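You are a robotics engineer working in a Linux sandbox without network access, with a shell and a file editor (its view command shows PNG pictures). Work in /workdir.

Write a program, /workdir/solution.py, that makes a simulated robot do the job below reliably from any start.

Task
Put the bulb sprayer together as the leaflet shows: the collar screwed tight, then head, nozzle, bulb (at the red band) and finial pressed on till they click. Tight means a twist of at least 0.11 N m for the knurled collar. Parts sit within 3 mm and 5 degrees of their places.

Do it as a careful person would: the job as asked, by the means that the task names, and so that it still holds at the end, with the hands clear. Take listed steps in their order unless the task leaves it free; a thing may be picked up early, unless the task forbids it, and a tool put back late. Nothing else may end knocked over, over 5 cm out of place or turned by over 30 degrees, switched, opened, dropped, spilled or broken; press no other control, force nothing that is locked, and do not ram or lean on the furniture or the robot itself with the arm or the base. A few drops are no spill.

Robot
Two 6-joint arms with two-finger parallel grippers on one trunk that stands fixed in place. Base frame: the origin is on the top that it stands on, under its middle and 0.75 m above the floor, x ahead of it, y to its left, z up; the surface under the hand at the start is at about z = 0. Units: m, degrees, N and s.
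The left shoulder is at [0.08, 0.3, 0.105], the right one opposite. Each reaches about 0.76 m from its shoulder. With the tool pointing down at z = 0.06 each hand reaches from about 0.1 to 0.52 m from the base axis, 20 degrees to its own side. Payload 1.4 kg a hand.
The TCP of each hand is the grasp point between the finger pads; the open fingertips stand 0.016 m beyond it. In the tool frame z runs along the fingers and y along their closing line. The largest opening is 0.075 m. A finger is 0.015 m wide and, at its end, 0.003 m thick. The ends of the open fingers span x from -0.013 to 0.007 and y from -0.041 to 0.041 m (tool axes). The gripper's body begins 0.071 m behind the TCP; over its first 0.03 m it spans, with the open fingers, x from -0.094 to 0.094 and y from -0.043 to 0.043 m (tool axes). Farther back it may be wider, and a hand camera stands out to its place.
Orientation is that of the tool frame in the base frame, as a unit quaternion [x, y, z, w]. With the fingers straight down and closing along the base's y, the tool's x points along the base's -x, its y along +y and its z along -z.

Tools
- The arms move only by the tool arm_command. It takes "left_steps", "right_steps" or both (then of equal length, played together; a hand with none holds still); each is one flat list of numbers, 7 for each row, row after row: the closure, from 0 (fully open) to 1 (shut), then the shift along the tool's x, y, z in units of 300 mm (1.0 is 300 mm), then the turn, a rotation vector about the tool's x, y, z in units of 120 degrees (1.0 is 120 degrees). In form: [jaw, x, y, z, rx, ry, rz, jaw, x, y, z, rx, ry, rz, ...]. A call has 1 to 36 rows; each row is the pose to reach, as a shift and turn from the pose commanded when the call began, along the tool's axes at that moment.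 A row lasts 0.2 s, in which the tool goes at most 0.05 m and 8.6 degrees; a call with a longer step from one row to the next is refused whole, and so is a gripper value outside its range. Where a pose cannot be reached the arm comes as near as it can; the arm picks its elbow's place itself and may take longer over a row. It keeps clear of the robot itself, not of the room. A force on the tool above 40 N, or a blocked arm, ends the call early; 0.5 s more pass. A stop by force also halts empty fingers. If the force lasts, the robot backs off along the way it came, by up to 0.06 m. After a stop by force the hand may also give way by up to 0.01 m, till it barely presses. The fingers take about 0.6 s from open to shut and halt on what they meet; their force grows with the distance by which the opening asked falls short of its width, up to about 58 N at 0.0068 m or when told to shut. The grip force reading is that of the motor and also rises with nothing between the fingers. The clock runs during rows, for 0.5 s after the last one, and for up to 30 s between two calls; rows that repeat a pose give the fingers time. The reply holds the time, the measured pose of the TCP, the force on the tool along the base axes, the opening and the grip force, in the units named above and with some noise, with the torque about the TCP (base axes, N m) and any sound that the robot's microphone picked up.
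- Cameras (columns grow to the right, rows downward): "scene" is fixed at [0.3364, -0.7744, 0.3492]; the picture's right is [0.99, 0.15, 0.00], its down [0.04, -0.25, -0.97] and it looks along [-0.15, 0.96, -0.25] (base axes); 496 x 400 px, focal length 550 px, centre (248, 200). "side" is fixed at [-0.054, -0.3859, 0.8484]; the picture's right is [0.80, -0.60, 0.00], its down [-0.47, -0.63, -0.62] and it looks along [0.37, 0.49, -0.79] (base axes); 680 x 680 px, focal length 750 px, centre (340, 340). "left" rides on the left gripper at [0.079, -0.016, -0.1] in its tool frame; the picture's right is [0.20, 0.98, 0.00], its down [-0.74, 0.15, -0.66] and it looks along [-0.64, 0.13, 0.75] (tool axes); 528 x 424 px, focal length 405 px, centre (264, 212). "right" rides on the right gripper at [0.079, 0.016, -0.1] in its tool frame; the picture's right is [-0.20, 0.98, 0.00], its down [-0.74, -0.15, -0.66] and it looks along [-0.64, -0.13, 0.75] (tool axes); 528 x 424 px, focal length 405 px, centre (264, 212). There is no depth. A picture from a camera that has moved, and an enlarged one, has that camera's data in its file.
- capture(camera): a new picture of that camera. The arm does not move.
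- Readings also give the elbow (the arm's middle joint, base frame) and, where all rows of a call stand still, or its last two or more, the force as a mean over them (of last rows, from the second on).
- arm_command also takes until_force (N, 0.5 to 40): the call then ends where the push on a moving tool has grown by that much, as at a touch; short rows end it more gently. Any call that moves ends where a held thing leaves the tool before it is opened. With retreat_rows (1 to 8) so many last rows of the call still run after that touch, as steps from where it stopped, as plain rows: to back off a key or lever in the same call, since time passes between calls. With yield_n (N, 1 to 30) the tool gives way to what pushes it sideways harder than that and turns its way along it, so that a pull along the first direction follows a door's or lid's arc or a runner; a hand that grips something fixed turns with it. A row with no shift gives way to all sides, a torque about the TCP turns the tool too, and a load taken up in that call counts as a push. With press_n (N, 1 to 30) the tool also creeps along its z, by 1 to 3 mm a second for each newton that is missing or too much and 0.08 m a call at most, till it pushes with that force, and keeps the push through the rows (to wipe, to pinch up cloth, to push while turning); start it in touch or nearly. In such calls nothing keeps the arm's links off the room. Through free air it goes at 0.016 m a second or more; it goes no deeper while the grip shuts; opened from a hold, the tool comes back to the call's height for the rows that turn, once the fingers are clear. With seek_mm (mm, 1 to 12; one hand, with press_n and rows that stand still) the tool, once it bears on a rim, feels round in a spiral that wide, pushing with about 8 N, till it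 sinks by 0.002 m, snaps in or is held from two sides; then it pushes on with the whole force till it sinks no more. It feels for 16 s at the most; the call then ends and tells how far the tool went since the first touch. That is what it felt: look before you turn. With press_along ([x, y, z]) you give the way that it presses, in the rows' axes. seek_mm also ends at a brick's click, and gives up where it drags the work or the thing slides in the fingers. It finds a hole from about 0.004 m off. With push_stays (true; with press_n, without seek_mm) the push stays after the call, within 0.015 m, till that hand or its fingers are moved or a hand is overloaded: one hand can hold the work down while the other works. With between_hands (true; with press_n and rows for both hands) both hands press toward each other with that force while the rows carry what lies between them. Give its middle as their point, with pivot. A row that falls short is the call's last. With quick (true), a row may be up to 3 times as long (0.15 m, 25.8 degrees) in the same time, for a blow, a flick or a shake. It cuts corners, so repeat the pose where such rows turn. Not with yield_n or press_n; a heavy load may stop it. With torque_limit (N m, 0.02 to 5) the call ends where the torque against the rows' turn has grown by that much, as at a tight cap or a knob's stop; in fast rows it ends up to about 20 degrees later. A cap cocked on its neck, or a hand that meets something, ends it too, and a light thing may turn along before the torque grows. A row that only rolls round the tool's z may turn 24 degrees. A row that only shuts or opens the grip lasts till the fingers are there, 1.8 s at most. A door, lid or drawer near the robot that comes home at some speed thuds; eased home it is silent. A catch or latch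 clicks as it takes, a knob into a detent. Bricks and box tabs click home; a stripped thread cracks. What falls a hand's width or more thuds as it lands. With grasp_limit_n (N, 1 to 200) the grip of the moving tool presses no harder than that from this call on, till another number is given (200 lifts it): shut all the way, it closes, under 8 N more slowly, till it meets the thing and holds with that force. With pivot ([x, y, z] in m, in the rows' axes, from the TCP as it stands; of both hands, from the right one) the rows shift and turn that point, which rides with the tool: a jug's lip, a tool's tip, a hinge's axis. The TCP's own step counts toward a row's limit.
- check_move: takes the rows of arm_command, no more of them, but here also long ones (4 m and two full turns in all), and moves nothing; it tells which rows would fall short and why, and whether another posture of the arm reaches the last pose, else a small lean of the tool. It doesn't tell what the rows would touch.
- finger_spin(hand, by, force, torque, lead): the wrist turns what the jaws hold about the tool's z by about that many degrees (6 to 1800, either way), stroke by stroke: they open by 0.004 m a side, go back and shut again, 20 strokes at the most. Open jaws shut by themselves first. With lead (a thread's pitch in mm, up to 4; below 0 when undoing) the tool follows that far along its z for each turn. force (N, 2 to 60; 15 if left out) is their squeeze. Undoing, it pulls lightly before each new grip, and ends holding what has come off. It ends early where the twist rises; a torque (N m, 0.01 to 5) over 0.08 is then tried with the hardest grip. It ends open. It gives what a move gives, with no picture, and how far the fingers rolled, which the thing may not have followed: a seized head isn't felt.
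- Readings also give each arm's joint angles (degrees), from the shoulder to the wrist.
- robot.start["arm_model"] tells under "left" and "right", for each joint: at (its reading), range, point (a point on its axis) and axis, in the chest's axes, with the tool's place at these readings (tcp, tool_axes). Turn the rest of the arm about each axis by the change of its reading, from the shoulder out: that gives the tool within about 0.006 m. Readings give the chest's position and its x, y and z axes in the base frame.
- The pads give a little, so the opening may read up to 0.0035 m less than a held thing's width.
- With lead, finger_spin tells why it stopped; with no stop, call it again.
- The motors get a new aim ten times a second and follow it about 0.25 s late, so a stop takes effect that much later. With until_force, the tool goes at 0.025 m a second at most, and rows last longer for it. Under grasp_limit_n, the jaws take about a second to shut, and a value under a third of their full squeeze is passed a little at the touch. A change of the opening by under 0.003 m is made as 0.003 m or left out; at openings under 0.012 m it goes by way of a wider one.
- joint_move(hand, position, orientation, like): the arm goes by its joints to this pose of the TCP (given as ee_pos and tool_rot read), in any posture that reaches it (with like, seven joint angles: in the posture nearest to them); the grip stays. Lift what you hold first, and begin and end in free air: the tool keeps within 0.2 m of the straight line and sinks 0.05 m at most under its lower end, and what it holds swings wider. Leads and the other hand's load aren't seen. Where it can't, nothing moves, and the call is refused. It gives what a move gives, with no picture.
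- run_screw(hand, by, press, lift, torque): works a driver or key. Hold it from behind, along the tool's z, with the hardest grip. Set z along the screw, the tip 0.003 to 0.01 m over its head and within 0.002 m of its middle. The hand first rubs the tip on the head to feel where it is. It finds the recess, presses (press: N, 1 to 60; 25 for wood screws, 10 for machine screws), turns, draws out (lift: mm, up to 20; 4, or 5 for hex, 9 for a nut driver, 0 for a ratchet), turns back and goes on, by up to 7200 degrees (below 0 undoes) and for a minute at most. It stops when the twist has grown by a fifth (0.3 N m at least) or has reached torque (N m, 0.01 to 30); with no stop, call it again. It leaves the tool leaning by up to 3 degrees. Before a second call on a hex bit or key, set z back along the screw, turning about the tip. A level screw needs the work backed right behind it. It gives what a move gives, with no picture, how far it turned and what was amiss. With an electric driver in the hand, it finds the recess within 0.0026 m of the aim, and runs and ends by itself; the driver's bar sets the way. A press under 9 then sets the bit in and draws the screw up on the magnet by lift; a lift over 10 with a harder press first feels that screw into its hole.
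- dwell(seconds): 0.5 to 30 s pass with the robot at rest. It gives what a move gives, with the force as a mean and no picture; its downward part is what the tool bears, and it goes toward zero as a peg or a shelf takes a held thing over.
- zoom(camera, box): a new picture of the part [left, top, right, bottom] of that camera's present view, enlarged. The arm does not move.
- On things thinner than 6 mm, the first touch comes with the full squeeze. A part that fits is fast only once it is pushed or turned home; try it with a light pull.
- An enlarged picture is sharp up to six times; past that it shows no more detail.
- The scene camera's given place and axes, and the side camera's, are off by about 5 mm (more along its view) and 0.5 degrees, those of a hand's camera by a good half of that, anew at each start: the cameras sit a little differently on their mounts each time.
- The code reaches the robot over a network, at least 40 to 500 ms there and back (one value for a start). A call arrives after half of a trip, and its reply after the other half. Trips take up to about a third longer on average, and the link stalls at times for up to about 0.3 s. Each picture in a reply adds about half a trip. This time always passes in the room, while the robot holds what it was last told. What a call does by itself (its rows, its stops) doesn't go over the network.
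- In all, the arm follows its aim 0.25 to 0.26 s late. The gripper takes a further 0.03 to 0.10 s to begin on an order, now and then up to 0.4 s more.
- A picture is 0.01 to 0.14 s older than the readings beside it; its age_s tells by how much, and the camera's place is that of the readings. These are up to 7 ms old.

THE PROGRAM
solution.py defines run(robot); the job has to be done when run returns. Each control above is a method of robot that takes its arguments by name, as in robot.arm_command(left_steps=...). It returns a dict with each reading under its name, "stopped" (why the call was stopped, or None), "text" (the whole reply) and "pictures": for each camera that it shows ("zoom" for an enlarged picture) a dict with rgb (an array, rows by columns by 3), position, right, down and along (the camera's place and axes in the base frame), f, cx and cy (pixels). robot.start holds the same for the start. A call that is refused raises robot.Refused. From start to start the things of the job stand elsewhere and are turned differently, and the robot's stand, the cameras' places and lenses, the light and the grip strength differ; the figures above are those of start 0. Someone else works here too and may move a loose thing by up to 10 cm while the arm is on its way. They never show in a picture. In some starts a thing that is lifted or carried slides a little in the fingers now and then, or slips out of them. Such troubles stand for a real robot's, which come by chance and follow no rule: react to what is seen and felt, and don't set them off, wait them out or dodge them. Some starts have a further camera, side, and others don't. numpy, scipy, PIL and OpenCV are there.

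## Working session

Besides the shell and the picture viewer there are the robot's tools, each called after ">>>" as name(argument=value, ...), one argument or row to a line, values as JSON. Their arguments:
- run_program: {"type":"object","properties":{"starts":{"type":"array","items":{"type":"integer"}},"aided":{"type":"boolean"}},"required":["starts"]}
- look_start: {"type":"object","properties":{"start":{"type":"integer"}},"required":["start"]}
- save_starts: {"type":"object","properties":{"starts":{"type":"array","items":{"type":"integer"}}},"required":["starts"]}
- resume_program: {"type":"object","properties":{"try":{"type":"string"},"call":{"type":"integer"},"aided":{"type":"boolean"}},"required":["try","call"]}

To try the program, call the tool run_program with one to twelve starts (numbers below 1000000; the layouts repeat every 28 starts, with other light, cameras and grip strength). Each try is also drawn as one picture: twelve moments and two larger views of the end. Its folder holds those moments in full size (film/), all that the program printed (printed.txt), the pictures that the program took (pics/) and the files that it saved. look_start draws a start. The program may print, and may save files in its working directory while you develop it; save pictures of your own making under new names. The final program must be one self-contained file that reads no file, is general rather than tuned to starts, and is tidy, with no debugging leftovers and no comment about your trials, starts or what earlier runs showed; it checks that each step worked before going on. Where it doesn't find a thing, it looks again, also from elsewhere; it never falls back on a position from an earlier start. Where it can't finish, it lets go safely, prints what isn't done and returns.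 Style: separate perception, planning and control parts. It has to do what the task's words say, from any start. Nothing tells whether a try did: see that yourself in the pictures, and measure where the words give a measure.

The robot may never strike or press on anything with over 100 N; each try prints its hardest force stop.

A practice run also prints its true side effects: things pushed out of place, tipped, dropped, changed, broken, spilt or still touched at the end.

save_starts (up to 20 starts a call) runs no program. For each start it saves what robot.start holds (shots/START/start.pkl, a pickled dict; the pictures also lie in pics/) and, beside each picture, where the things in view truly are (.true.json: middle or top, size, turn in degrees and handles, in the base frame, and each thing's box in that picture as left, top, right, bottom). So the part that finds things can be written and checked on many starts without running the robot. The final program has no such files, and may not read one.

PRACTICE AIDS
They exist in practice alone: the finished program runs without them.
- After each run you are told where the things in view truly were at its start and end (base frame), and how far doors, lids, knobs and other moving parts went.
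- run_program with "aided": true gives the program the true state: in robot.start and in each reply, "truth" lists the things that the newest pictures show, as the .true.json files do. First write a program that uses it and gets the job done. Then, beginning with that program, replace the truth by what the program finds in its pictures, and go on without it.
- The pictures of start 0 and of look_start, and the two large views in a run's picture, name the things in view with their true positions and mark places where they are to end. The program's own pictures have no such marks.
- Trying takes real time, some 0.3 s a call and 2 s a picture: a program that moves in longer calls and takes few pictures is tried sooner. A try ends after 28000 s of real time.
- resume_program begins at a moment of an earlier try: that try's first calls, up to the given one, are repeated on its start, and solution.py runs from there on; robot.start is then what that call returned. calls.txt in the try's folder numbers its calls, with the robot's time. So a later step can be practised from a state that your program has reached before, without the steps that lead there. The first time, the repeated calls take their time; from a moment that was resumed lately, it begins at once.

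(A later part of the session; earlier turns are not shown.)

```bash
cd /workdir; wc -l src/*.py dev/*.py; cat dev/mk.sh; cat src/a_head.py src/b_models.py
```

```text
   181 src/a_head.py
   236 src/b_models.py
   268 src/c_percept.py
   187 src/d_calib.py
   484 src/f_plan.py
   173 src/g_control.py
   254 src/h_job.py
    26 dev/base0.py
    31 dev/base1.py
    85 dev/dbg.py
    10 dev/full.py
    33 dev/kin.py
    32 dev/off.py
     8 dev/res.py
    20 dev/x1.py
    20 dev/x2.py
    18 dev/x3.py
    18 dev/x4.py
    16 dev/x5.py
    27 dev/x6.py
    36 dev/x7.py
    29 dev/x8.py
  2192 total
#!/bin/bash
# usage: mk.sh [extra files...]  -> solution.py
cd /workdir; cat src/[a-z]_*.py "$@" > solution.py; python3 -m py_compile solution.py && wc -l solution.py
"""Puts the bulb sprayer together: ring, dip tube, collar, head, nozzle, bulb, finial.

Sections: geometry and kinematics, models of the parts, perception, planning, control, the job.
Lengths are in metres and angles in degrees unless a name or comment says otherwise.
A pose is a 4 x 4 matrix in the base frame.
"""
import copy
import functools
import itertools
from dataclasses import dataclass

import cv2
import numpy as np
from scipy.linalg import block_diag
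from scipy.spatial.distance import cdist
from scipy.spatial.transform import Rotation

cv2.setNumThreads(1)

MM = 0.001
X, Y, Z = np.eye(3)
HANDS = ("left", "right")
OTHER = {"left": "right", "right": "left"}


class Failed(Exception):
    """A step did not work."""


# ======================================================================================
# Geometry and kinematics
# ======================================================================================

def norm(v):
    return np.linalg.norm(v, axis=-1)


def unit(v):
    v = np.asarray(v, float)
    return v / np.maximum(norm(v), 1e-12)[..., None]


def angle_between(a, b):
    return float(np.degrees(np.arccos(np.clip(unit(a) @ unit(b), -1, 1))))


def turn(axis, degrees):
    """Rotation matrix (or a stack of them) about an axis."""
    return Rotation.from_rotvec(np.multiply.outer(np.radians(degrees), unit(axis))).as_matrix()


def turn_between(a, b):
    """The smallest rotation that takes direction a to direction b."""
    axis = np.cross(a, b)
    return turn(axis, angle_between(a, b)) if norm(axis) > 1e-9 else np.eye(3)


def axes(z, x):
    """Rotation with the given z axis and its x axis as near to x as can be."""
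    z = unit(z)
    x = unit(x - z * np.dot(x, z))
    return np.column_stack([x, np.cross(z, x), z])


def pose(position=(0, 0, 0), rotation=np.eye(3)):
    position, rotation = np.asarray(position, float), np.asarray(rotation, float)
    out = np.zeros(np.broadcast_shapes(position.shape[:-1], rotation.shape[:-2]) + (4, 4))
    out[..., :3, :3], out[..., :3, 3], out[..., 3, 3] = rotation, position, 1
    return out


inverse = np.linalg.inv


def apply(T, points):
    return np.asarray(points) @ T[:3, :3].T + T[:3, 3]


def shifted(T, shift):
    out = np.array(T)
    out[..., :3, 3] += shift
    return out


def twisted(T, twist, centre):
    """The pose turned about a centre by twist[3:] (radians) and shifted by twist[:3]."""
    R = Rotation.from_rotvec(twist[3:]).as_matrix()
    return pose(centre + twist[:3] + R @ (T[:3, 3] - centre), R @ T[:3, :3])


def twist_between(A, B, centre):
    """The twist about a centre that takes pose A to pose B."""
    D = B @ inverse(A)
    return np.r_[apply(D, centre) - centre, Rotation.from_matrix(D[:3, :3]).as_rotvec()]


def line_between(A, B, step=0.02, step_angle=6.0):
    """Poses on the straight way from A (left out) to B."""
    twist = twist_between(A, B, A[:3, 3])
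    count = max(1, int(np.ceil(max(norm(twist[:3]) / step, np.degrees(norm(twist[3:])) / step_angle))))
    return np.array([twisted(A, twist * k / count, A[:3, 3]) for k in range(1, count + 1)])


SIDE = {"left": 1, "right": -1}
BASE = {hand: np.array([0.06, 0.3 * side, 0.105]) for hand, side in SIDE.items()}
SHOULDER_OFFSET, UPPER_ARM, FOREARM, WRIST_DROP = 0.02, 0.264, np.array([0.245, 0, 0.06]), 0.074
WRIST_TO_TCP = np.array([0.044, 0, 0.1662])
JOINT_LOW = np.array([-148, -88, 2, -88, 2, -118.0])
JOINT_HIGH = np.array([173, 118, 175, 88, 178, 118.0])
DOWN = np.diag([-1.0, 1, -1])


def chain(hand, q):
    """Frames of the six links and of the tool for joint angles q (..., 6)."""
    q, side = np.asarray(q, float), SIDE[hand]
    steps = [(BASE[hand], Z, -side * q[..., 0]), (X * SHOULDER_OFFSET, Y, q[..., 1]),
             (Z * UPPER_ARM, Y, q[..., 2] - 90), (FOREARM, Y, q[..., 3] - 90),
             (-Z * WRIST_DROP, X, side * (q[..., 4] - 90)), (0 * Z, Z, side * q[..., 5])]
    frames, T = [], np.eye(4)
    for offset, axis, angle in steps:
        T = T @ pose(offset, turn(axis, angle))
        frames.append(T)
    return frames + [T @ pose(DOWN @ WRIST_TO_TCP, DOWN)]


def forward(hand, q):
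    return chain(hand, q)[-1]


def solve_joints(hand, T):
    """Joint angles for tool poses (..., 4, 4); NaN where the arm is too short."""
    side, R = SIDE[hand], T[..., :3, :3]
    wrist = T[..., :3, 3] - R @ WRIST_TO_TCP - BASE[hand]
    swing = np.degrees(np.arctan2(wrist[..., 1], wrist[..., 0]))
    M = turn(Z, -swing) @ R @ DOWN
    pitch = np.arctan2(M[..., 0, 2], M[..., 2, 2])
    lean = -np.degrees(np.arcsin(np.clip(M[..., 1, 2], -1, 1)))
    roll = np.degrees(np.arctan2(M[..., 1, 0], M[..., 1, 1]))
    out = norm(wrist[..., :2]) - SHOULDER_OFFSET + WRIST_DROP * np.sin(pitch)
    up = wrist[..., 2] + WRIST_DROP * np.cos(pitch)
    fore = norm(FOREARM)
    cosine = (out ** 2 + up ** 2 - UPPER_ARM ** 2 - fore ** 2) / (2 * UPPER_ARM * fore)
    bend = np.arccos(np.where(np.abs(cosine) < 1, cosine, np.nan))
    shoulder = np.degrees(np.arctan2(out, up) - np.arctan2(fore * np.sin(bend), UPPER_ARM + fore * np.cos(bend)))
    elbow = np.degrees(bend + np.arctan2(FOREARM[2], FOREARM[0]))
    return np.stack([-side * swing, shoulder, elbow, np.degrees(pitch) + 180 - shoulder - elbow,
                     90 + side * lean, side * roll], axis=-1)


def joint_margin(q):
    """Degrees to the nearest joint stop; the elbow counts as stopped before it is straight."""
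    low = np.maximum(JOINT_LOW, [-999, -999, 28, -999, -999, -999])
    return np.nan_to_num(np.minimum(q - low, JOINT_HIGH - q).min(axis=-1), nan=-99)


def jacobian(hand, q):
    """Twist of the tool about its TCP for each radian of each joint."""
    frames, side = chain(hand, q), SIDE[hand]
    spins = np.array([T[:3, :3] @ a for T, a in zip(frames, (-side * Z, Y, Y, Y, side * X, side * Z))])
    levers = frames[-1][:3, 3] - np.array([T[:3, 3] for T in frames[:6]])
    return np.hstack([np.cross(spins, levers), spins]).T, frames


LINK_MASSES = [(1, 1.2, (0, 0, 0.13)), (2, 1.0, (0.12, 0, 0.03)), (3, 0.45, (0.017, 0, -0.074)), (5, 0.7, (-0.005, 0, -0.06))]


def gravity_torques(J, frames):
    """Torque (N m) that the arm's own weight puts on each joint."""
    torque = np.zeros(6)
    for link, mass, centre in LINK_MASSES:
        lever = apply(frames[link], centre) - frames[-1][:3, 3]
        torque[:link + 1] -= 9.81 * mass * (J[2] + np.cross(J[3:].T, lever)[:, 2])[:link + 1]
    return torque


def camera_mount(hand):
    """Nominal pose of a hand's camera (x right, y down, z along) in the tool frame."""
    side = SIDE[hand]
    return pose([0.0787, -0.0164 * side, -0.1003], axes([-0.6427, 0.1332 * side, 0.7545], np.array([0.2031 * side, 0.9792, 0])))


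# ======================================================================================
# Models of the parts and of the gripper
# ======================================================================================

NONE, BRASS, SILVER, GLASS, RED, GREEN, WHITE, WOOD, DARK = range(9)


class Lathe:
    """A turned solid. Its outline is rows of radius and height (mm), from the foot outward and up,
    each with the material of the face that begins there."""

    GRID = 0.25 * MM
    REACH = 0.012

    def __init__(self, rows, placed=np.eye(4)):
        rows = np.array(rows, float)
        self.rz, self.material, self.placed = rows[:, :2] * MM, rows[:, 2].astype(int), placed
        self.along = unit(np.roll(self.rz, -1, 0) - self.rz)
        self.normal = np.column_stack([self.along[:, 1], -self.along[:, 0]])
        self.low = self.rz[:, 1].min() - self.REACH
        size = np.array([self.rz[:, 0].max(), self.rz[:, 1].max() - self.low]) + self.REACH
        cells = np.stack(np.meshgrid(*(np.arange(0, s, self.GRID) for s in size), indexing="ij"), -1) + [0, self.low]
        nearest, inside = np.full(cells.shape[:2], np.inf), np.zeros(cells.shape[:2], bool)
        for a, b in zip(self.rz, np.roll(self.rz, -1, 0)):
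            if a[0] or b[0]:
                share = np.clip((cells - a) @ (b - a) / ((b - a) @ (b - a)), 0, 1)
                nearest = np.minimum(nearest, norm(cells - a - share[..., None] * (b - a)))
            if a[1] != b[1]:
                crossing = a[0] + (cells[..., 1] - a[1]) * (b[0] - a[0]) / (b[1] - a[1])
                inside ^= ((a[1] > cells[..., 1]) != (b[1] > cells[..., 1])) & (cells[..., 0] < crossing)
        self.field = np.where(inside, -nearest, nearest).astype(np.float32)

    def distance(self, points):
        """Signed distance of points (in the part's frame) from the surface."""
        local = (points - self.placed[:3, 3]) @ self.placed[:3, :3]
        r, z = np.hypot(local[..., 0], local[..., 1]) / self.GRID, (local[..., 2] - self.low) / self.GRID
        i, j = np.minimum(r, self.field.shape[0] - 1), np.clip(z, 0, self.field.shape[1] - 1)
        return self.field[(i + 0.5).astype(int), (j + 0.5).astype(int)] + np.hypot(r - i, z - j) * self.GRID

    @staticmethod
    def _spun(rz, phi):
        rz = np.broadcast_to(rz, (len(phi), 2))
        return np.column_stack([rz[:, 0] * np.cos(phi), rz[:, 0] * np.sin(phi), rz[:, 1]])

    def edges(self, eye, spacing):
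        """Edges that an eye (in the part's frame) could see, as rows of point, tangent,
        direction into the face, material of that face and material beyond the edge."""
        eye = (eye - self.placed[:3, 3]) @ self.placed[:3, :3]
        far, bearing = np.hypot(eye[0], eye[1]), np.arctan2(eye[1], eye[0])
        found = []

        def add(rz, phi, tangent, inward, material, beyond):
            found.append(np.column_stack([self._spun(rz, phi), tangent, inward, np.tile([material, beyond], (len(phi), 1))]))

        for i, (r, z) in enumerate(self.rz):
            before, after = self.material[i - 1], self.material[i]
            end = self.rz[(i + 1) % len(self.rz)]
            if r > 0:
                phi = np.linspace(0, 2 * np.pi, max(12, int(2 * np.pi * r / spacing)), endpoint=False) + bearing
                facing = [self.normal[k, 0] * (far * np.cos(phi - bearing) - r) + self.normal[k, 1] * (eye[2] - z) > 0 for k in (i - 1, i)]
                convex = self.normal[i - 1] @ self.along[i] < 0
                crease = before != after or self.along[i - 1] @ self.along[i] < 0.6
                for use, way, material, beyond in ((facing[0] & ~facing[1] & convex, -self.along[i - 1], before, NONE),
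                                                   (facing[1] & ~facing[0] & convex, self.along[i], after, NONE),
                                                   (facing[0] & facing[1] & crease, self.along[i], after, before)):
                    if material != NONE and use.any():
                        add((r, z), phi[use], self._spun((1, 0), phi[use] + np.pi / 2), self._spun(way, phi[use]), material, beyond)
            nr, nz = self.normal[i]
            if nr > 0.1 and after != NONE and abs(nr * r - nz * (eye[2] - z)) < nr * far:
                count = max(1, int(norm(end - (r, z)) / spacing))
                rz = self.rz[i] + np.outer((np.arange(count) + 0.5) / count, end - self.rz[i])
                for sign in (1, -1):
                    phi = np.full(count, bearing + sign * np.arccos((nr * r - nz * (eye[2] - z)) / (nr * far)))
                    add(rz, phi, self._spun(self.along[i], phi), -self._spun(self.normal[i], phi), after, NONE)
        rows = np.vstack(found) if found else np.zeros((0, 11))
        R = self.placed[:3, :3]
        return np.column_stack([apply(self.placed, rows[:, :3]), rows[:, 3:6] @ R.T, rows[:, 6:9] @ R.T, rows[:, 9:]])

    def rims(self):
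        """Points round each corner of the outline."""
        return apply(self.placed, np.vstack([self._spun(rz, np.radians(np.arange(0, 360, 22.5))) for rz in self.rz if rz[0]]))

    def skin(self, spacing):
        """Points spread over the surface, as rows of point, outward normal and material."""
        found = []
        for start, end, normal, material in zip(self.rz, np.roll(self.rz, -1, 0), self.normal, self.material):
            count = max(1, round(norm(end - start) / spacing))
            for k in range(count if start[0] or end[0] else 0):
                rz = start + (end - start) * (k + 0.5) / count
                phi = np.linspace(0, 2 * np.pi, max(4, int(2 * np.pi * rz[0] / spacing)), endpoint=False) + 0.4 * k
                found.append(np.column_stack([apply(self.placed, self._spun(rz, phi)),
                                              self._spun(normal, phi) @ self.placed[:3, :3].T, np.full(len(phi), material)]))
        return np.vstack(found)


class Shape:
    """A rigid thing made of turned solids."""

    def __init__(self, *lathes, spacing=2.5 * MM):
        self.lathes = lathes
        skin = np.vstack([lathe.skin(spacing) for lathe in lathes])
        self.skin = skin[self.distance(skin[:, :3]) > -0.4 * MM]
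        self.hull = np.vstack([lathe.rims() for lathe in lathes])
        self.centre = (self.hull.min(0) + self.hull.max(0)) / 2 * Z
        self.radius = norm(self.hull - self.centre).max()

    def distance(self, points):
        return np.min([lathe.distance(points) for lathe in self.lathes], axis=0)

    def edges(self, eye, spacing):
        return np.vstack([lathe.edges(eye, spacing) for lathe in self.lathes])


def rod(radius, low, high, material=NONE, placed=np.eye(4)):
    return Lathe([(0, low, material), (radius, low, material), (radius, high, material), (0, high, NONE)], placed)


# Every part has its axis along z and is put on in the direction -z. The head's red band is at +x.
CROSS_HEIGHT, CROSS_HALF, PIN_LENGTH = 22.2 * MM, 19 * MM, 8 * MM
PIN = [(0, 0, BRASS), (1.8, 0, BRASS), (2.85, 1.8, BRASS)]
SHAPES = {
    "flacon": Shape(Lathe([(0, 0, GLASS), (24.5, 0, GLASS), (34.1, 12.7, GLASS), (35.3, 29.4, GLASS), (27, 48.7, GLASS), (13, 55.7, GLASS),
                           (9.7, 55.7, GLASS), (9.7, 78, GLASS), (5.7, 78, GLASS), (5.7, 60, NONE), (0, 60, NONE)]), spacing=5 * MM),
    "ring": Shape(Lathe([(10.6, 0, SILVER), (15.8, 0, SILVER), (16.7, 3, SILVER), (16.7, 7, SILVER), (15.8, 10, SILVER), (10.6, 10, SILVER)])),
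    "tube": Shape(Lathe([(0, -60, NONE), (1.8, -60, WHITE), (1.8, -6, NONE), (4.8, -6, NONE), (4.8, 0, NONE), (9, 0, WHITE), (9, 2, WHITE),
                         (4.6, 2, BRASS), (4.6, 19, BRASS), (3.6, 20, BRASS), (0, 20, NONE)])),
    "collar": Shape(Lathe([(10.3, 0, BRASS), (13, 0, BRASS), (13.7, 4, BRASS), (13.7, 12, BRASS), (13, 16, BRASS), (5.6, 16, BRASS),
                           (5.6, 12.8, NONE), (10.3, 12.8, NONE)])),
    "head": Shape(Lathe([(5.4, 0, BRASS), (8.3, 0, BRASS), (9, 0.7, BRASS), (9, 15.2, BRASS), (8.3, 15.9, BRASS), (0, 15.9, NONE),
                         (0, 13, NONE), (5.4, 13, BRASS)]),
                  Lathe([(0, -19, DARK), (3.2, -19, BRASS), (6.9, -19, BRASS), (7.5, -18.4, SILVER), (7.5, -11.8, BRASS), (7.5, 11.8, RED),
                         (7.5, 18.4, BRASS), (6.9, 19, BRASS), (3.2, 19, DARK), (0, 19, NONE)], pose(Z * CROSS_HEIGHT, axes(X, Z))),
                  Lathe([(0, 24, BRASS), (5.8, 24, BRASS), (5.8, 30.8, BRASS), (2.9, 30.8, BRASS), (2.9, 36.6, BRASS), (2, 37.5, BRASS), (0, 37.5, NONE)])),
    "nozzle": Shape(Lathe(PIN + [(2.85, 8, SILVER), (6.5, 8, SILVER), (6.5, 24, SILVER), (2.3, 34, SILVER), (0, 34, NONE)])),
    "bulb": Shape(Lathe(PIN + [(2.85, 8, BRASS), (6.2, 8, BRASS), (6.2, 30, RED), (8, 30, RED), (12.8, 33, RED), (17, 42, RED), (17, 66, RED),
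                               (12.6, 75, RED), (8, 78, RED), (6.4, 78, BRASS), (4.6, 83, BRASS), (0, 83, NONE)]), spacing=3.5 * MM),
    "finial": Shape(Lathe([(3.4, 0, BRASS), (6, 0, BRASS), (6.5, 0.5, BRASS), (6.5, 9, GREEN), (8.5, 13.2, GREEN), (7.2, 19.4, GREEN), (2.1, 26, GREEN),
                           (0, 26, NONE), (0, 8, NONE), (3.4, 8, BRASS)])),
}

# How far each part's axis leans when it rests on a flat top, the likeliest way first.
REST_TILTS = {"flacon": (0,), "ring": (0, 90), "tube": (83.5, 104), "collar": (0, 180, 90), "head": (101, 0), "nozzle": (90,),
              "bulb": (72, 90), "finial": (99, 81, 108, 0, 180)}


def resting(name, place, tilt, yaw, spin=0):
    """Pose of a part with its middle over a place on the top that bears it."""
    shape, R = SHAPES[name], turn(Z, yaw) @ turn(X, tilt) @ turn(Z, spin)
    return pose(place - R @ shape.centre * [1, 1, 0] - Z * (shape.hull @ R[2]).min(), R)


BOARD_TOP = 0.009
BOARD_HALF, MAT_HALF = np.array([0.115, 0.28]), np.array([0.107, 0.272])


def box_distance(points, low, high):
    beyond = np.maximum(np.asarray(low) - points, points - np.asarray(high))
    return norm(np.maximum(beyond, 0)) + np.minimum(beyond.max(-1), 0)


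def box_points(low, high, spacing):
    """Points on the faces of a box."""
    grid = np.stack(np.meshgrid(*(np.linspace(a, b, 2 + int((b - a) / spacing)) for a, b in zip(low, high))), -1).reshape(-1, 3)
    return grid[box_distance(grid, low, high) > -1e-6]


def balls(points, radius=0.0):
    return np.column_stack([points, np.broadcast_to(radius, len(points))])


# The tube's stand and the two cradles, as boxes (mm) from the middle of the board's top.
FIXTURES = [np.vstack([box_points(np.array(low) * MM, np.array(high) * MM, 3.5 * MM) for low, high in boxes]) for boxes in (
    [((42, 207, 0), (48, 213, 56)), ((42, 227, 0), (48, 233, 56)), ((33, 208, 56), (57, 232, 63))],
    [((-55, -218, 0), (-35, -212, 11)), ((-55, -209, 0), (-35, -205, 7.5))],
    [((55, -162.5, 0), (75, -154.5, 17)), ((53, -206, 0), (77, -186, 4))])]

# Where each part sits when it is on, in the flacon's frame, and how far it travels on the way there.
HEAD_SEAT = 85 * MM
SEATS = {"ring": pose(Z * 55.7 * MM), "tube": pose(Z * 78 * MM), "collar": pose(Z * 67.2 * MM), "head": pose(Z * HEAD_SEAT),
         "nozzle": pose([PIN_LENGTH - CROSS_HALF, 0, HEAD_SEAT + CROSS_HEIGHT], axes(-X, Z)),
         "bulb": pose([CROSS_HALF - PIN_LENGTH, 0, HEAD_SEAT + CROSS_HEIGHT], axes(X, Z)), "finial": pose(Z * (HEAD_SEAT + 30.8 * MM))}
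TRAVEL = {"ring": 22.3 * MM, "tube": 60 * MM, "collar": 30.8 * MM, "head": 13 * MM, "nozzle": PIN_LENGTH, "bulb": PIN_LENGTH, "finial": 6.7 * MM}

# One finger's outline as its camera sees it (mm, tool axes; y counts from the pad outward).
FINGER_OUTLINE = np.array([[7, 23.7, -51], [7, 7.6, -11.8], [7, 2.7, 15], [7, 1.5, 15.5], [7, 0.1, 15.6], [-4.5, 0.2, 15.5],
                           [-16.3, 0.2, 2], [-38.5, 1, -25], [-74.4, 5.3, -41]]) * MM
FINGER_FRONT, FINGER_TIP, FINGER_ROOT, FULL_GAP = 7 * MM, 15.7 * MM, -0.071, 0.075
FINGER_BACK = np.array([[-100, -76, -40, -17, -5], [-46, -41, -25, 2, 15.7]]) * MM
FINGER_THICKNESS = np.array([[-52, -11.8, 15.7], [24, 7.6, 2.7]]) * MM
PALM = np.array([[-100, -48, -85], [10, 48, -55]]) * MM


def gripper_distance(points, gap):
    """About how far points (tool frame) lie from the fingers and the palm."""
    x, y, z = points[..., 0], np.abs(points[..., 1]) - gap / 2, points[..., 2]
    below = (z - np.interp(x, *FINGER_BACK)) * np.where(x < FINGER_BACK[0, -1], 0.66, 1)
    beyond = np.stack([np.maximum(x - FINGER_FRONT, FINGER_BACK[0, 0] - x), np.maximum(-y, y - np.interp(z, *FINGER_THICKNESS)),
                       np.maximum(below, FINGER_ROOT - z)], -1)
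    return np.minimum(norm(np.maximum(beyond, 0)) + np.minimum(beyond.max(-1), 0), box_distance(points, *PALM))


@functools.lru_cache(maxsize=64)
def gripper_points(gap, spacing):
    """Points on the fingers and the palm (tool frame)."""
    rows = []
    for z in np.unique(np.r_[FINGER_BACK[1], np.arange(FINGER_BACK[1, 0], FINGER_TIP, spacing)]):
        back = np.interp(z, *FINGER_BACK[::-1])
        for x in np.linspace(back, FINGER_FRONT, 2 + int((FINGER_FRONT - back) / spacing)):
            rows += [(x, side * (gap / 2 + y), z) for side in (1, -1) for y in (0, np.interp(z, *FINGER_THICKNESS))]
    return np.vstack([rows, box_points(*PALM, 2 * spacing)])


def arm_balls(hand):
    """Balls that cover an arm behind its palm: the link that carries each, and its centre and radius."""
    rods = [(0, (0, 0, -70), (0, 0, 0), 55, 2), (1, (0, 0, 60), (0, 0, 264), 43, 5), (2, (5, 0, 25), (5, 0, 25), 55, 1),
            (2, (70, 0, 60), (245, 0, 60), 37, 5),
            (3, (0, 0, -74), (60, 0, -74), 38, 2), (3, (45, 0, -25), (45, 0, -25), 36, 1), (6, (-44, 0, -135), (-44, 0, -100), 38, 2),
            (6, (0, 0, -108), (60, -12 * SIDE[hand], -108), 14, 4), (6, (86, -16 * SIDE[hand], -104), (86, -16 * SIDE[hand], -104), 23, 1)]
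    rows = np.vstack([np.column_stack([np.full(count, link), np.linspace(a, b, count) * MM, np.full(count, radius * MM)])
                      for link, a, b, radius, count in rods])
    return rows[:, 0].astype(int), rows[:, 1:4], rows[:, 4]


ARM_BALLS = {hand: arm_balls(hand) for hand in HANDS}
# What the robot's own guard keeps free round each of those balls, against the other arm.
ARM_MARGINS = np.select([ARM_BALLS["left"][0] == 3, ARM_BALLS["left"][0] < 3], [20 * MM, 14 * MM])
MAST = np.array([[0, 0, 0.02, 0.06], [-0.01, 0, 0.08, 0.05], [-0.03, 0, 0.14, 0.04], [-0.055, 0, 0.2, 0.04]])


def ball_centres(hand, frames):
    """Centres (..., ball, 3) of an arm's balls for its link frames."""
    links, centres, _ = ARM_BALLS[hand]
    T = np.stack(frames, -3)[..., links, :, :]
    return np.einsum("...kij,kj->...ki", T[..., :3, :3], centres) + T[..., :3, 3]
```

```bash
cd /workdir; cat src/g_control.py src/h_job.py
```

```text
# ======================================================================================
# Control
# ======================================================================================

def read_joints(hand, reply):
    """An arm's joint angles, made finer by the tool pose that is read beside them."""
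    q = np.delete(reply[f"{hand}_joint angles"], 2)
    read = pose(reply[f"{hand}_ee_pos"], Rotation.from_quat(reply[f"{hand}_tool_rot"]).as_matrix())
    J, frames = jacobian(hand, q)
    weights = 1 / np.r_[[0.11 * MM] * 3, np.radians([0.06] * 3)]
    wanted = np.r_[twist_between(frames[-1], read, frames[-1][:3, 3]) * weights, np.zeros(6)]
    return q + np.degrees(np.linalg.lstsq(np.vstack([J * weights[:, None], np.eye(6) / np.radians(0.04)]), wanted, rcond=None)[0])


JOINT_STIFFNESS = np.array([150, 370, 350, 20, 15, 11.0])


def yielding(hand, q, force, lever):
    """Degrees by which each joint gives way when the hand exerts a force at a lever from its TCP."""
    return np.degrees(jacobian(hand, q)[0].T @ np.r_[force, np.cross(lever, force)] / JOINT_STIFFNESS)


class Rig:
    """Sends moves to the robot, takes pictures and keeps the scene up with the readings."""

    ROWS = 36
    PLAY = 2.5 * MM

    def __init__(self, robot, calibration, scene):
        self.robot, self.calibration, self.scene = robot, calibration, scene
        self.closure = dict.fromkeys(HANDS, 0.0)
        self.ways = dict.fromkeys(HANDS, np.zeros(6))
        self.reply, self.states = robot.start, {}
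        self.update()

    def update(self):
        for hand in HANDS:
            self.states[hand] = ArmState(hand, read_joints(hand, self.reply), self.ways[hand], self.reply[f"{hand}_finger_gap"])
            self.scene.put(hand, self.calibration.tool(self.states[hand]), self.states[hand].gap)

    def tool(self, hand):
        return self.scene.hands[hand][0]

    def gap(self, hand):
        return self.scene.hands[hand][1]

    def call(self, control, **arguments):
        try:
            self.reply = getattr(self.robot, control)(**arguments)
        except self.robot.Refused as refusal:
            raise Failed(f"{control} was refused: {refusal}") from None
        self.update()
        return self.reply

    def _rows(self, hand, joints):
        """Rows that lead from the first of these commanded joint angles through the others."""
        for step in np.diff(joints, axis=0):
            self.ways[hand] = np.clip(self.ways[hand] + step / 0.15, -1, 1)
        tools = forward(hand, joints)
        steps = inverse(tools[0]) @ tools[1:]
        turns = np.degrees(Rotation.from_matrix(steps[:, :3, :3]).as_rotvec())
        return np.column_stack([np.full(len(steps), self.closure[hand]), steps[:, :3, 3] / 0.3, turns / 120]).ravel().tolist()

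    def send(self, joints, **options):
        """Plays joint angles for one hand or both. Returns why they stopped early, or None."""
        reply = self.call("arm_command", **{f"{hand}_steps": self._rows(hand, q) for hand, q in joints.items()}, **options)
        return reply["stopped"] or ("out of reach" if "out of reach" in reply["text"] else None)

    def _joints(self, hand, tools):
        joints = np.array([self.calibration.joints_for(hand, T) for T in (self.tool(hand), *tools)])
        if np.isnan(joints).any():
            raise Failed(f"the {hand} arm is too short for its move")
        return joints

    def follow(self, hand, tools, **options):
        """Takes a hand through true poses."""
        joints = self._joints(hand, tools)
        for first in range(0, len(tools), self.ROWS):
            stopped = self.send({hand: joints[first:first + self.ROWS + 1]}, **options)
            if stopped:
                return stopped
        return None

    def straight(self, hand, goal, step=0.02, **options):
        return self.follow(hand, line_between(self.tool(hand), goal, step), **options)

    def stay(self, hand, rows, **options):
        return self.follow(hand, [self.tool(hand)] * rows, **options)

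    def steer(self, hand, goal, point, axis, within, steps=7):
        """Brings a hand toward a pose along an axis, in short steps that each mend the sideways error of a point that
        rides with it (given at the goal). Going one way only keeps the joints' friction as it will be further in."""
        off = twist_between(goal, self.tool(hand), point)
        if norm(off[:3]) > 9 * MM or norm(off[3:]) > np.radians(3) or off[:3] @ axis < -1 * MM:
            self.straight(hand, shifted(goal, axis * 4 * MM))
        for _ in range(steps):
            off = twist_between(goal, self.tool(hand), point)
            ahead, aside = off[:3] @ axis, off[:3] - axis * (off[:3] @ axis)
            if norm(aside) + 0.12 * max(ahead - 1 * MM, 0) < within and ahead > -1.2 * MM:
                return
            step = np.r_[-0.8 * aside - axis * np.clip(0.6 * ahead, -2 * MM, 2.5 * MM), -0.8 * off[3:]]
            self.follow(hand, [twisted(self.tool(hand), step, point + off[:3])])

    def force(self, hand):
        return np.array(self.reply.get(f"{hand}_mean force", self.reply[f"{hand}_ft_force"]))

    def heard(self, sound):
        return any(sound in line for line in self.reply["text"].split("\n") if line.startswith("heard"))

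    def _unload(self, commands):
        self.send({hand: np.linspace(command, self.states[hand].q, 5) for hand, command in commands.items()})

    def push(self, hand, way, point, most, brace=None):
        """Pushes ever harder along a line, up to a force or till a click is heard; a second hand may brace against it.
        The joints are soft, so each is commanded ahead by what it will yield, and what it still yields is mended."""
        ways = {hand: way, **({brace: -way} if brace else {})}
        first = {h: self.tool(h) for h in ways}
        commands = {h: self.states[h].q for h in ways}
        force, idle, clicked = 0.0, self.force(hand) @ way, False
        for _ in range(14):
            more, goals = np.clip(most - force, 1, 3.5), {}
            for h, along in ways.items():
                off = twist_between(first[h], self.tool(h), point)
                off[:3] -= way * (off[:3] @ way) * (h == hand)
                lever = self.tool(h)[:3, 3] - point
                mend = np.linalg.solve(jacobian(h, self.states[h].q)[0], np.r_[off[:3] + np.cross(off[3:], lever), off[3:]])
                goals[h] = commands[h] + yielding(h, self.states[h].q, along * more, -lever) - np.clip(0.7 * np.degrees(mend), -3, 3)
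            stopped = self.send({h: np.linspace(commands[h], goals[h], 3)[[0, 1, 2, 2, 2]] for h in ways})
            if stopped and stopped != "out of reach":
                raise Failed(f"the push was cut short: {stopped}")
            commands, clicked, force = goals, self.heard("click"), 0.5 * idle - self.force(hand) @ way
            offs = [twist_between(first[h], self.tool(h), point) for h in ways]
            strayed = any(norm(np.cross(off[:3], way)) > 6 * MM or norm(off[:3]) > 0.015 or norm(off[3:]) > np.radians(6) for off in offs)
            self.trace(force, offs, commands)
            if clicked or force > most - 1 or strayed or stopped:
                break
        self._unload(commands)
        return clicked

    def trace(self, *a):
        pass

    def screw(self, hand, tools, force, torque):
        """Turns a hand through poses while it bears down with a force. Returns whether the torque stopped it."""
        joints = self._joints(hand, shifted(tools, -Z * self.PLAY))
        joints[1:] += [yielding(hand, q, -Z * force, 0 * Z) for q in joints[1:]]
        stopped = self.send({hand: np.linspace(joints[0], joints[1], 4)})
        stopped = stopped or self.send({hand: joints[1:]}, torque_limit=torque)
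        if not self.reply["stopped"]:
            self._unload({hand: self.states[hand].q + joints[-1] - self._joints(hand, tools[-1:])[-1]})
        if stopped and "torque" not in stopped:
            raise Failed(f"the turn was cut short: {stopped}")
        return bool(stopped)

    def jaws(self, hand, gap, **options):
        self.closure[hand] = float(np.clip(1 - gap / FULL_GAP, 0, 1))
        self.stay(hand, 1, **options)

    def look(self, hand, points=None):
        """A picture from a hand's camera, enlarged round the points if there are any."""
        state = self.states[hand]
        where = self.calibration.camera(state)
        if points is None:
            picture = self.robot.capture(camera=hand)["pictures"][hand]
        else:
            eye = Eye(self.robot.start["pictures"][hand], where)
            pixels = np.clip(eye.project(points), 0, eye.size)
            half = eye.size / 2 * np.clip((np.ptp(pixels, axis=0) / eye.size).max(), 1 / 6, 0.98)
            middle = np.clip((pixels.min(0) + pixels.max(0)) / 2, half, eye.size - half)
            picture = self.robot.zoom(camera=hand, box=np.r_[middle - half, middle + half].astype(int).tolist())["pictures"]["zoom"]
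        return self.scene.block(View(picture, where, state), hand, self.tool(hand))


# ======================================================================================
# The job
# ======================================================================================

STATION = np.array([0.24, 0.02])
CORNERS = np.array(list(itertools.product((-1, 1), repeat=3)))


class Job:
    def __init__(self, robot):
        self.calibration, self.scene = Calibration(), Scene()
        self.rig = Rig(robot, self.calibration, self.scene)
        self.planner = Planner(self.scene, self.calibration, robot.start["pictures"])
        self.views = []
        self.askew = np.eye(4)

    # ---- moving about

    def go(self, hand, goal, floor=0.0):
        """Takes a hand to a pose by a clear route, the other hand giving way if it has to."""
        route = self.planner.route(hand, goal, self.rig.gap(hand), floor)
        if route is None and self.scene.holder("flacon") != OTHER[hand] and self.park(OTHER[hand]):
            route = self.planner.route(hand, goal, self.rig.gap(hand), floor)
        if route is None:
            raise Failed(f"no clear route for the {hand} hand")
        stopped = self.rig.follow(hand, route)
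        if stopped:
            raise Failed(f"the {hand} hand stopped on its way: {stopped}")

    def park(self, hand):
        goal = self.planner.parking(hand)
        if norm((goal - self.rig.tool(hand))[:3, 3]) < 0.03:
            return False
        route = self.planner.route(hand, goal, self.rig.gap(hand))
        return route is not None and not self.rig.follow(hand, route)

    # ---- looking

    def survey(self):
        points = np.stack(np.meshgrid(np.arange(0.02, 0.44, 0.03), np.arange(-0.33, 0.4, 0.03), [0.015]), -1).reshape(-1, 3)
        points = points[cdist(points[:, :2], [[0, 0], BASE["left"][:2], BASE["right"][:2]]).min(1) > 0.08]
        for hand in HANDS:
            self.park(hand)
        for hand in HANDS:
            wanted = ramp(points[:, 1] * SIDE[hand], -0.16, -0.06) * (0.3 + ramp(points[:, 0], 0.08, 0.14))
            views = []
            for tool in self.planner.survey(hand, points, wanted, 8, 0.11):
                self.go(hand, tool, 0.1)
                views.append(self.rig.look(hand))
                self.calibration.add(views[-1])
            self.calibration.learn_mount(views)
            self.views += views
            self.park(hand)
        if not self.calibration.solve():
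            raise Failed("the board is not in sight")
        self.scene.board = self.calibration.board_pose()
        self.rig.update()
        for view in self.views:
            view.pose = self.calibration.camera(view.state)
            view.grippers[0] = self.calibration.tool(view.state), view.state.gap

    def around(self, name, room):
        T = self.scene.poses[name]
        hull = np.vstack([apply(T @ place, shape.hull[::4]) for shape, place in self.scene.members(name)])
        return (hull[:, None] + CORNERS * room).reshape(-1, 3)

    def recheck(self, name, hand):
        """Has a hand's camera confirm where a resting part is."""
        view = self.rig.look(hand, self.around(name, 8 * MM))
        view.slack = FIRM
        T = self.scene.poses[name]
        upright = abs(T[2, 2]) > 0.995
        body = Body(self.scene.members(name), T, information([4 * MM, 4 * MM, 0.6 * MM], [0.3, 0.3, 3] if upright else [2, 2, 10]), 7 * MM)
        fit_bodies([view], [body], self.scene.solids([name]))
        if body.support < 0.3 or body.colour < 0.35:
            raise Failed(f"the {name} is not where it was")
        self.scene.poses[name] = body.pose

    def measure(self, hand, name):
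        """Looks with both cameras at a held part and at what it goes on."""
        scene = self.scene
        part, base = scene.mating(hand, name)
        points = np.vstack([base.centre + CORNERS * 17 * MM, apply(part.pose, Z * 10 * MM) + CORNERS * 15 * MM])
        own, other = (self.rig.look(h, points) for h in (hand, OTHER[hand]))
        own.slack, read = FIRM, other.pose
        other.pose = self.askew @ read
        fit_bodies([own, other], [part, base], scene.solids([name, "flacon"]))
        self.askew = other.pose @ inverse(read)
        scene.held[hand] = name, inverse(self.rig.tool(hand)) @ part.pose
        scene.poses.update({name: part.pose, "flacon": base.pose})
        if scene.holder("flacon"):
            scene.held[OTHER[hand]] = "flacon", inverse(self.rig.tool(OTHER[hand])) @ base.pose

    # ---- handling

    def take(self, name, pick):
        hand, scene, rig = pick.hand, self.scene, self.rig
        self.park(OTHER[hand])
        self.open(hand)
        way = Z if pick.from_above else -(scene.poses[name] @ pick.grasp)[:3, 2]
        self.go(hand, shifted(scene.poses[name] @ pick.grasp, way * STANDOFF))
        self.recheck(name, hand)
        tool = scene.poses[name] @ pick.grasp
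        rig.closure[hand] = 1 - (pick.width + 2 * JAW_ROOM) / FULL_GAP
        rig.straight(hand, shifted(tool, way * 0.025))
        rig.straight(hand, shifted(tool, way * 6 * MM), until_force=9)
        rig.steer(hand, tool, tool[:3, 3], way, 0.9 * MM, 4)
        rig.jaws(hand, 0)
        if abs(rig.gap(hand) - pick.width) > 4.5 * MM:
            raise Failed(f"the {name} is not between the jaws")
        in_hand = inverse(rig.tool(hand)) @ scene.poses[name]
        wanted = inverse(pick.grasp)
        across = wanted[1, :3]
        in_hand = twisted(in_hand, np.r_[0, 0, 0, np.cross(in_hand[:3, :3] @ across, Y)], apply(in_hand, pick.grasp[:3, 3]))
        scene.held[hand] = name, shifted(in_hand, -Y * apply(in_hand, pick.grasp[:3, 3])[1])
        rig.update()

    def release(self, hand):
        self.rig.jaws(hand, self.rig.gap(hand) + 2 * JAW_ROOM)
        self.scene.held.pop(hand, None)

    def lay(self, hand, goal):
        name, in_hand = self.scene.held[hand]
        tool = goal @ inverse(in_hand)
        self.go(hand, shifted(tool, Z * 6 * MM))
        self.rig.straight(hand, shifted(tool, -Z * 1.5 * MM), until_force=8)
        self.release(hand)
        self.scene.poses[name] = shifted(goal, (self.scene.poses[name] - goal)[:3, 3] * [1, 1, 0])

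    def aimed(self, hand, name, short):
        """The tool pose that has the held part in line with its seat and `short` of it."""
        T, seat = self.scene.poses[name], self.scene.seat(name)
        return pose(apply(seat, Z * short), turn_between(T[:3, 2], seat[:3, 2]) @ T[:3, :3]) @ inverse(self.scene.held[hand][1])

    def short_of_seat(self, name):
        return apply(inverse(self.scene.seat(name)), self.scene.poses[name][:3, 3])

    def present(self, hand, name):
        """Brings a held part before its seat, with the other hand watching it or holding the sprayer against it."""
        other, planner = OTHER[hand], self.planner
        if name in BRACES:
            seated, pick = planner.bracing(hand, name)
            on_flacon = inverse(self.scene.poses["flacon"]) @ seated
            self.take("flacon", pick)
            seated = self.scene.poses["flacon"] @ on_flacon
        else:
            seated = planner.seatings(hand, name)[0][0]
        self.go(hand, shifted(seated, self.scene.seat(name)[:3, 2] * (TRAVEL[name] + HOVER)))
        self.askew = np.eye(4)
        if name in BRACES:
            return
        self.open(other)
        routes = (planner.route(other, tool, FULL_GAP) for tool in planner.watch(hand, name, seated))
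        route = next((route for route in routes if route is not None), None)
        if route is None or self.rig.follow(other, route):
            raise Failed(f"the {other} hand has no view of the {name}'s seat")

    def line_up(self, hand, name):
        """Steers a held part, by what both cameras see, till it is in line with its seat and about to enter."""
        short = TRAVEL[name] + 2.5 * MM
        self.measure(hand, name)
        for _ in range(4):
            seat = self.scene.seat(name)
            self.rig.steer(hand, self.aimed(hand, name, short), apply(seat, Z * TRAVEL[name]), seat[:3, 2], 0.55 * MM)
            self.measure(hand, name)
            if norm(self.short_of_seat(name)[:2]) < 0.7 * MM and angle_between(self.scene.poses[name][:3, 2], self.scene.seat(name)[:3, 2]) < 2:
                return

    def enter(self, hand, name):
        """Slides a lined-up part toward its seat, till it is there or meets something."""
        rig, way = self.rig, -self.scene.seat(name)[:3, 2]
        rig.straight(hand, shifted(rig.tool(hand), way * (self.short_of_seat(name)[2] + 0.5 * MM)), step=5 * MM, until_force=8)

    def settle(self, hand, name):
        """Lets go of a part that is on, and counts it to the sprayer."""
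        self.release(hand)
        T = self.scene.poses.pop(name)
        if name == "head":
            self.scene.poses["flacon"][:3, :3] = axes(Z, T[:3, 0])
        self.scene.fitted.append(name)
        holder = self.scene.holder("flacon")
        if holder:
            self.release(holder)
        F = self.scene.poses["flacon"]
        self.scene.poses["flacon"] = pose([*F[:2, 3], BOARD_TOP], axes(Z, F[:3, 0]))

    def grip_from_above(self, hand, tools, width):
        """Grips the sprayer at the first of some upright poses about its axis. Returns them as the hand now stands."""
        rig = self.rig
        self.park(OTHER[hand])
        if norm((tools[0] - rig.tool(hand))[:3, 3]) > 0.01 or abs(rig.gap(hand) - width - 2 * JAW_ROOM) > 5 * MM:
            self.open(hand)
            self.go(hand, shifted(tools[0], Z * 0.03))
            before = self.scene.poses["flacon"].copy()
            self.recheck("flacon", hand)
            tools = shifted(tools, (self.scene.poses["flacon"] - before)[:3, 3] * [1, 1, 0])
            rig.closure[hand] = 1 - (width + 2 * JAW_ROOM) / FULL_GAP
            rig.straight(hand, shifted(tools[0], Z * 4 * MM), until_force=9)
        else:
            rig.follow(hand, tools[np.argmin(np.abs(solve_joints(hand, tools)[:, 5] - rig.states[hand].q[5]))::-1])
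        rig.steer(hand, tools[0], tools[0, :3, 3], Z, 1 * MM, 3)
        rig.jaws(hand, 0)
        if abs(rig.gap(hand) - width) > 4.5 * MM:
            raise Failed("the sprayer is not between the jaws")
        return shifted(tools, (rig.tool(hand) - tools[0])[:3, 3] * [0.5, 0.5, 1])

    def open(self, hand):
        """Opens a hand all the way, first taking it where there is room for that."""
        if self.rig.closure[hand]:
            if self.planner.room(hand).clearance(self.rig.tool(hand), FULL_GAP)[0] < 4 * MM:
                self.park(hand)
            self.rig.jaws(hand, FULL_GAP)

    def tighten(self):
        """Screws the collar down stroke by stroke, bearing on it so that the mat holds the flacon."""
        height, width, turned = SEATS["collar"][2, 3] + 17 * MM, GRIPS["collar"][0].width, 0.0
        yaws = np.arange(360, -360, -7.5)
        hand = max(HANDS, key=lambda h: len(self.planner.stroke(h, height, width, yaws)) - 50 * norm((self.rig.tool(h) - self.scene.poses["flacon"])[:3, 3]))
        for _ in range(8):
            tools = self.grip_from_above(hand, self.planner.stroke(hand, height, width, yaws)[:34], width)
            roll = self.rig.states[hand].q[5]
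            tight = self.rig.screw(hand, tools, 24, 0.2)
            turned += abs(self.rig.states[hand].q[5] - roll)
            self.release(hand)
            self.note(turned, tight)
            if tight and turned > 500:
                return
        raise Failed("the collar did not come tight")

    def note(self, *a):
        pass

    def face_front(self):
        """Turns the sprayer by its head till the red end faces the robot."""
        height = HEAD_SEAT + CROSS_HEIGHT + 10 * MM
        for _ in range(3):
            F = self.scene.poses["flacon"]
            wanted, yaw = turn_to_front(F), FRONT - turn_to_front(F)
            if abs(wanted) < FRONT_TOLERANCE:
                return
            options = []
            for hand, across in itertools.product(HANDS, (90, 270)):
                tools = self.planner.stroke(hand, height, 2 * CROSS_HALF, yaw + across + np.linspace(0, wanted, 2 + int(abs(wanted) / 8)))
                if len(tools) > 1 and abs(tools[0, :3, 1] @ F[:3, 0]) > 0.9999:
                    options.append((len(tools), hand, tools))
            if not options:
                raise Failed("no hand can turn the sprayer")
            _, hand, tools = max(options, key=lambda option: option[0])
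            self.park(hand) if norm((tools[0] - self.rig.tool(hand))[:3, 3]) < 0.02 else None
            self.rig.follow(hand, self.grip_from_above(hand, tools, 2 * CROSS_HALF))
            self.scene.poses["flacon"][:3, :3] = axes(Z, self.rig.tool(hand)[:3, 1] * np.sign(tools[0, :3, 1] @ F[:3, 0]))
            self.release(hand)
```

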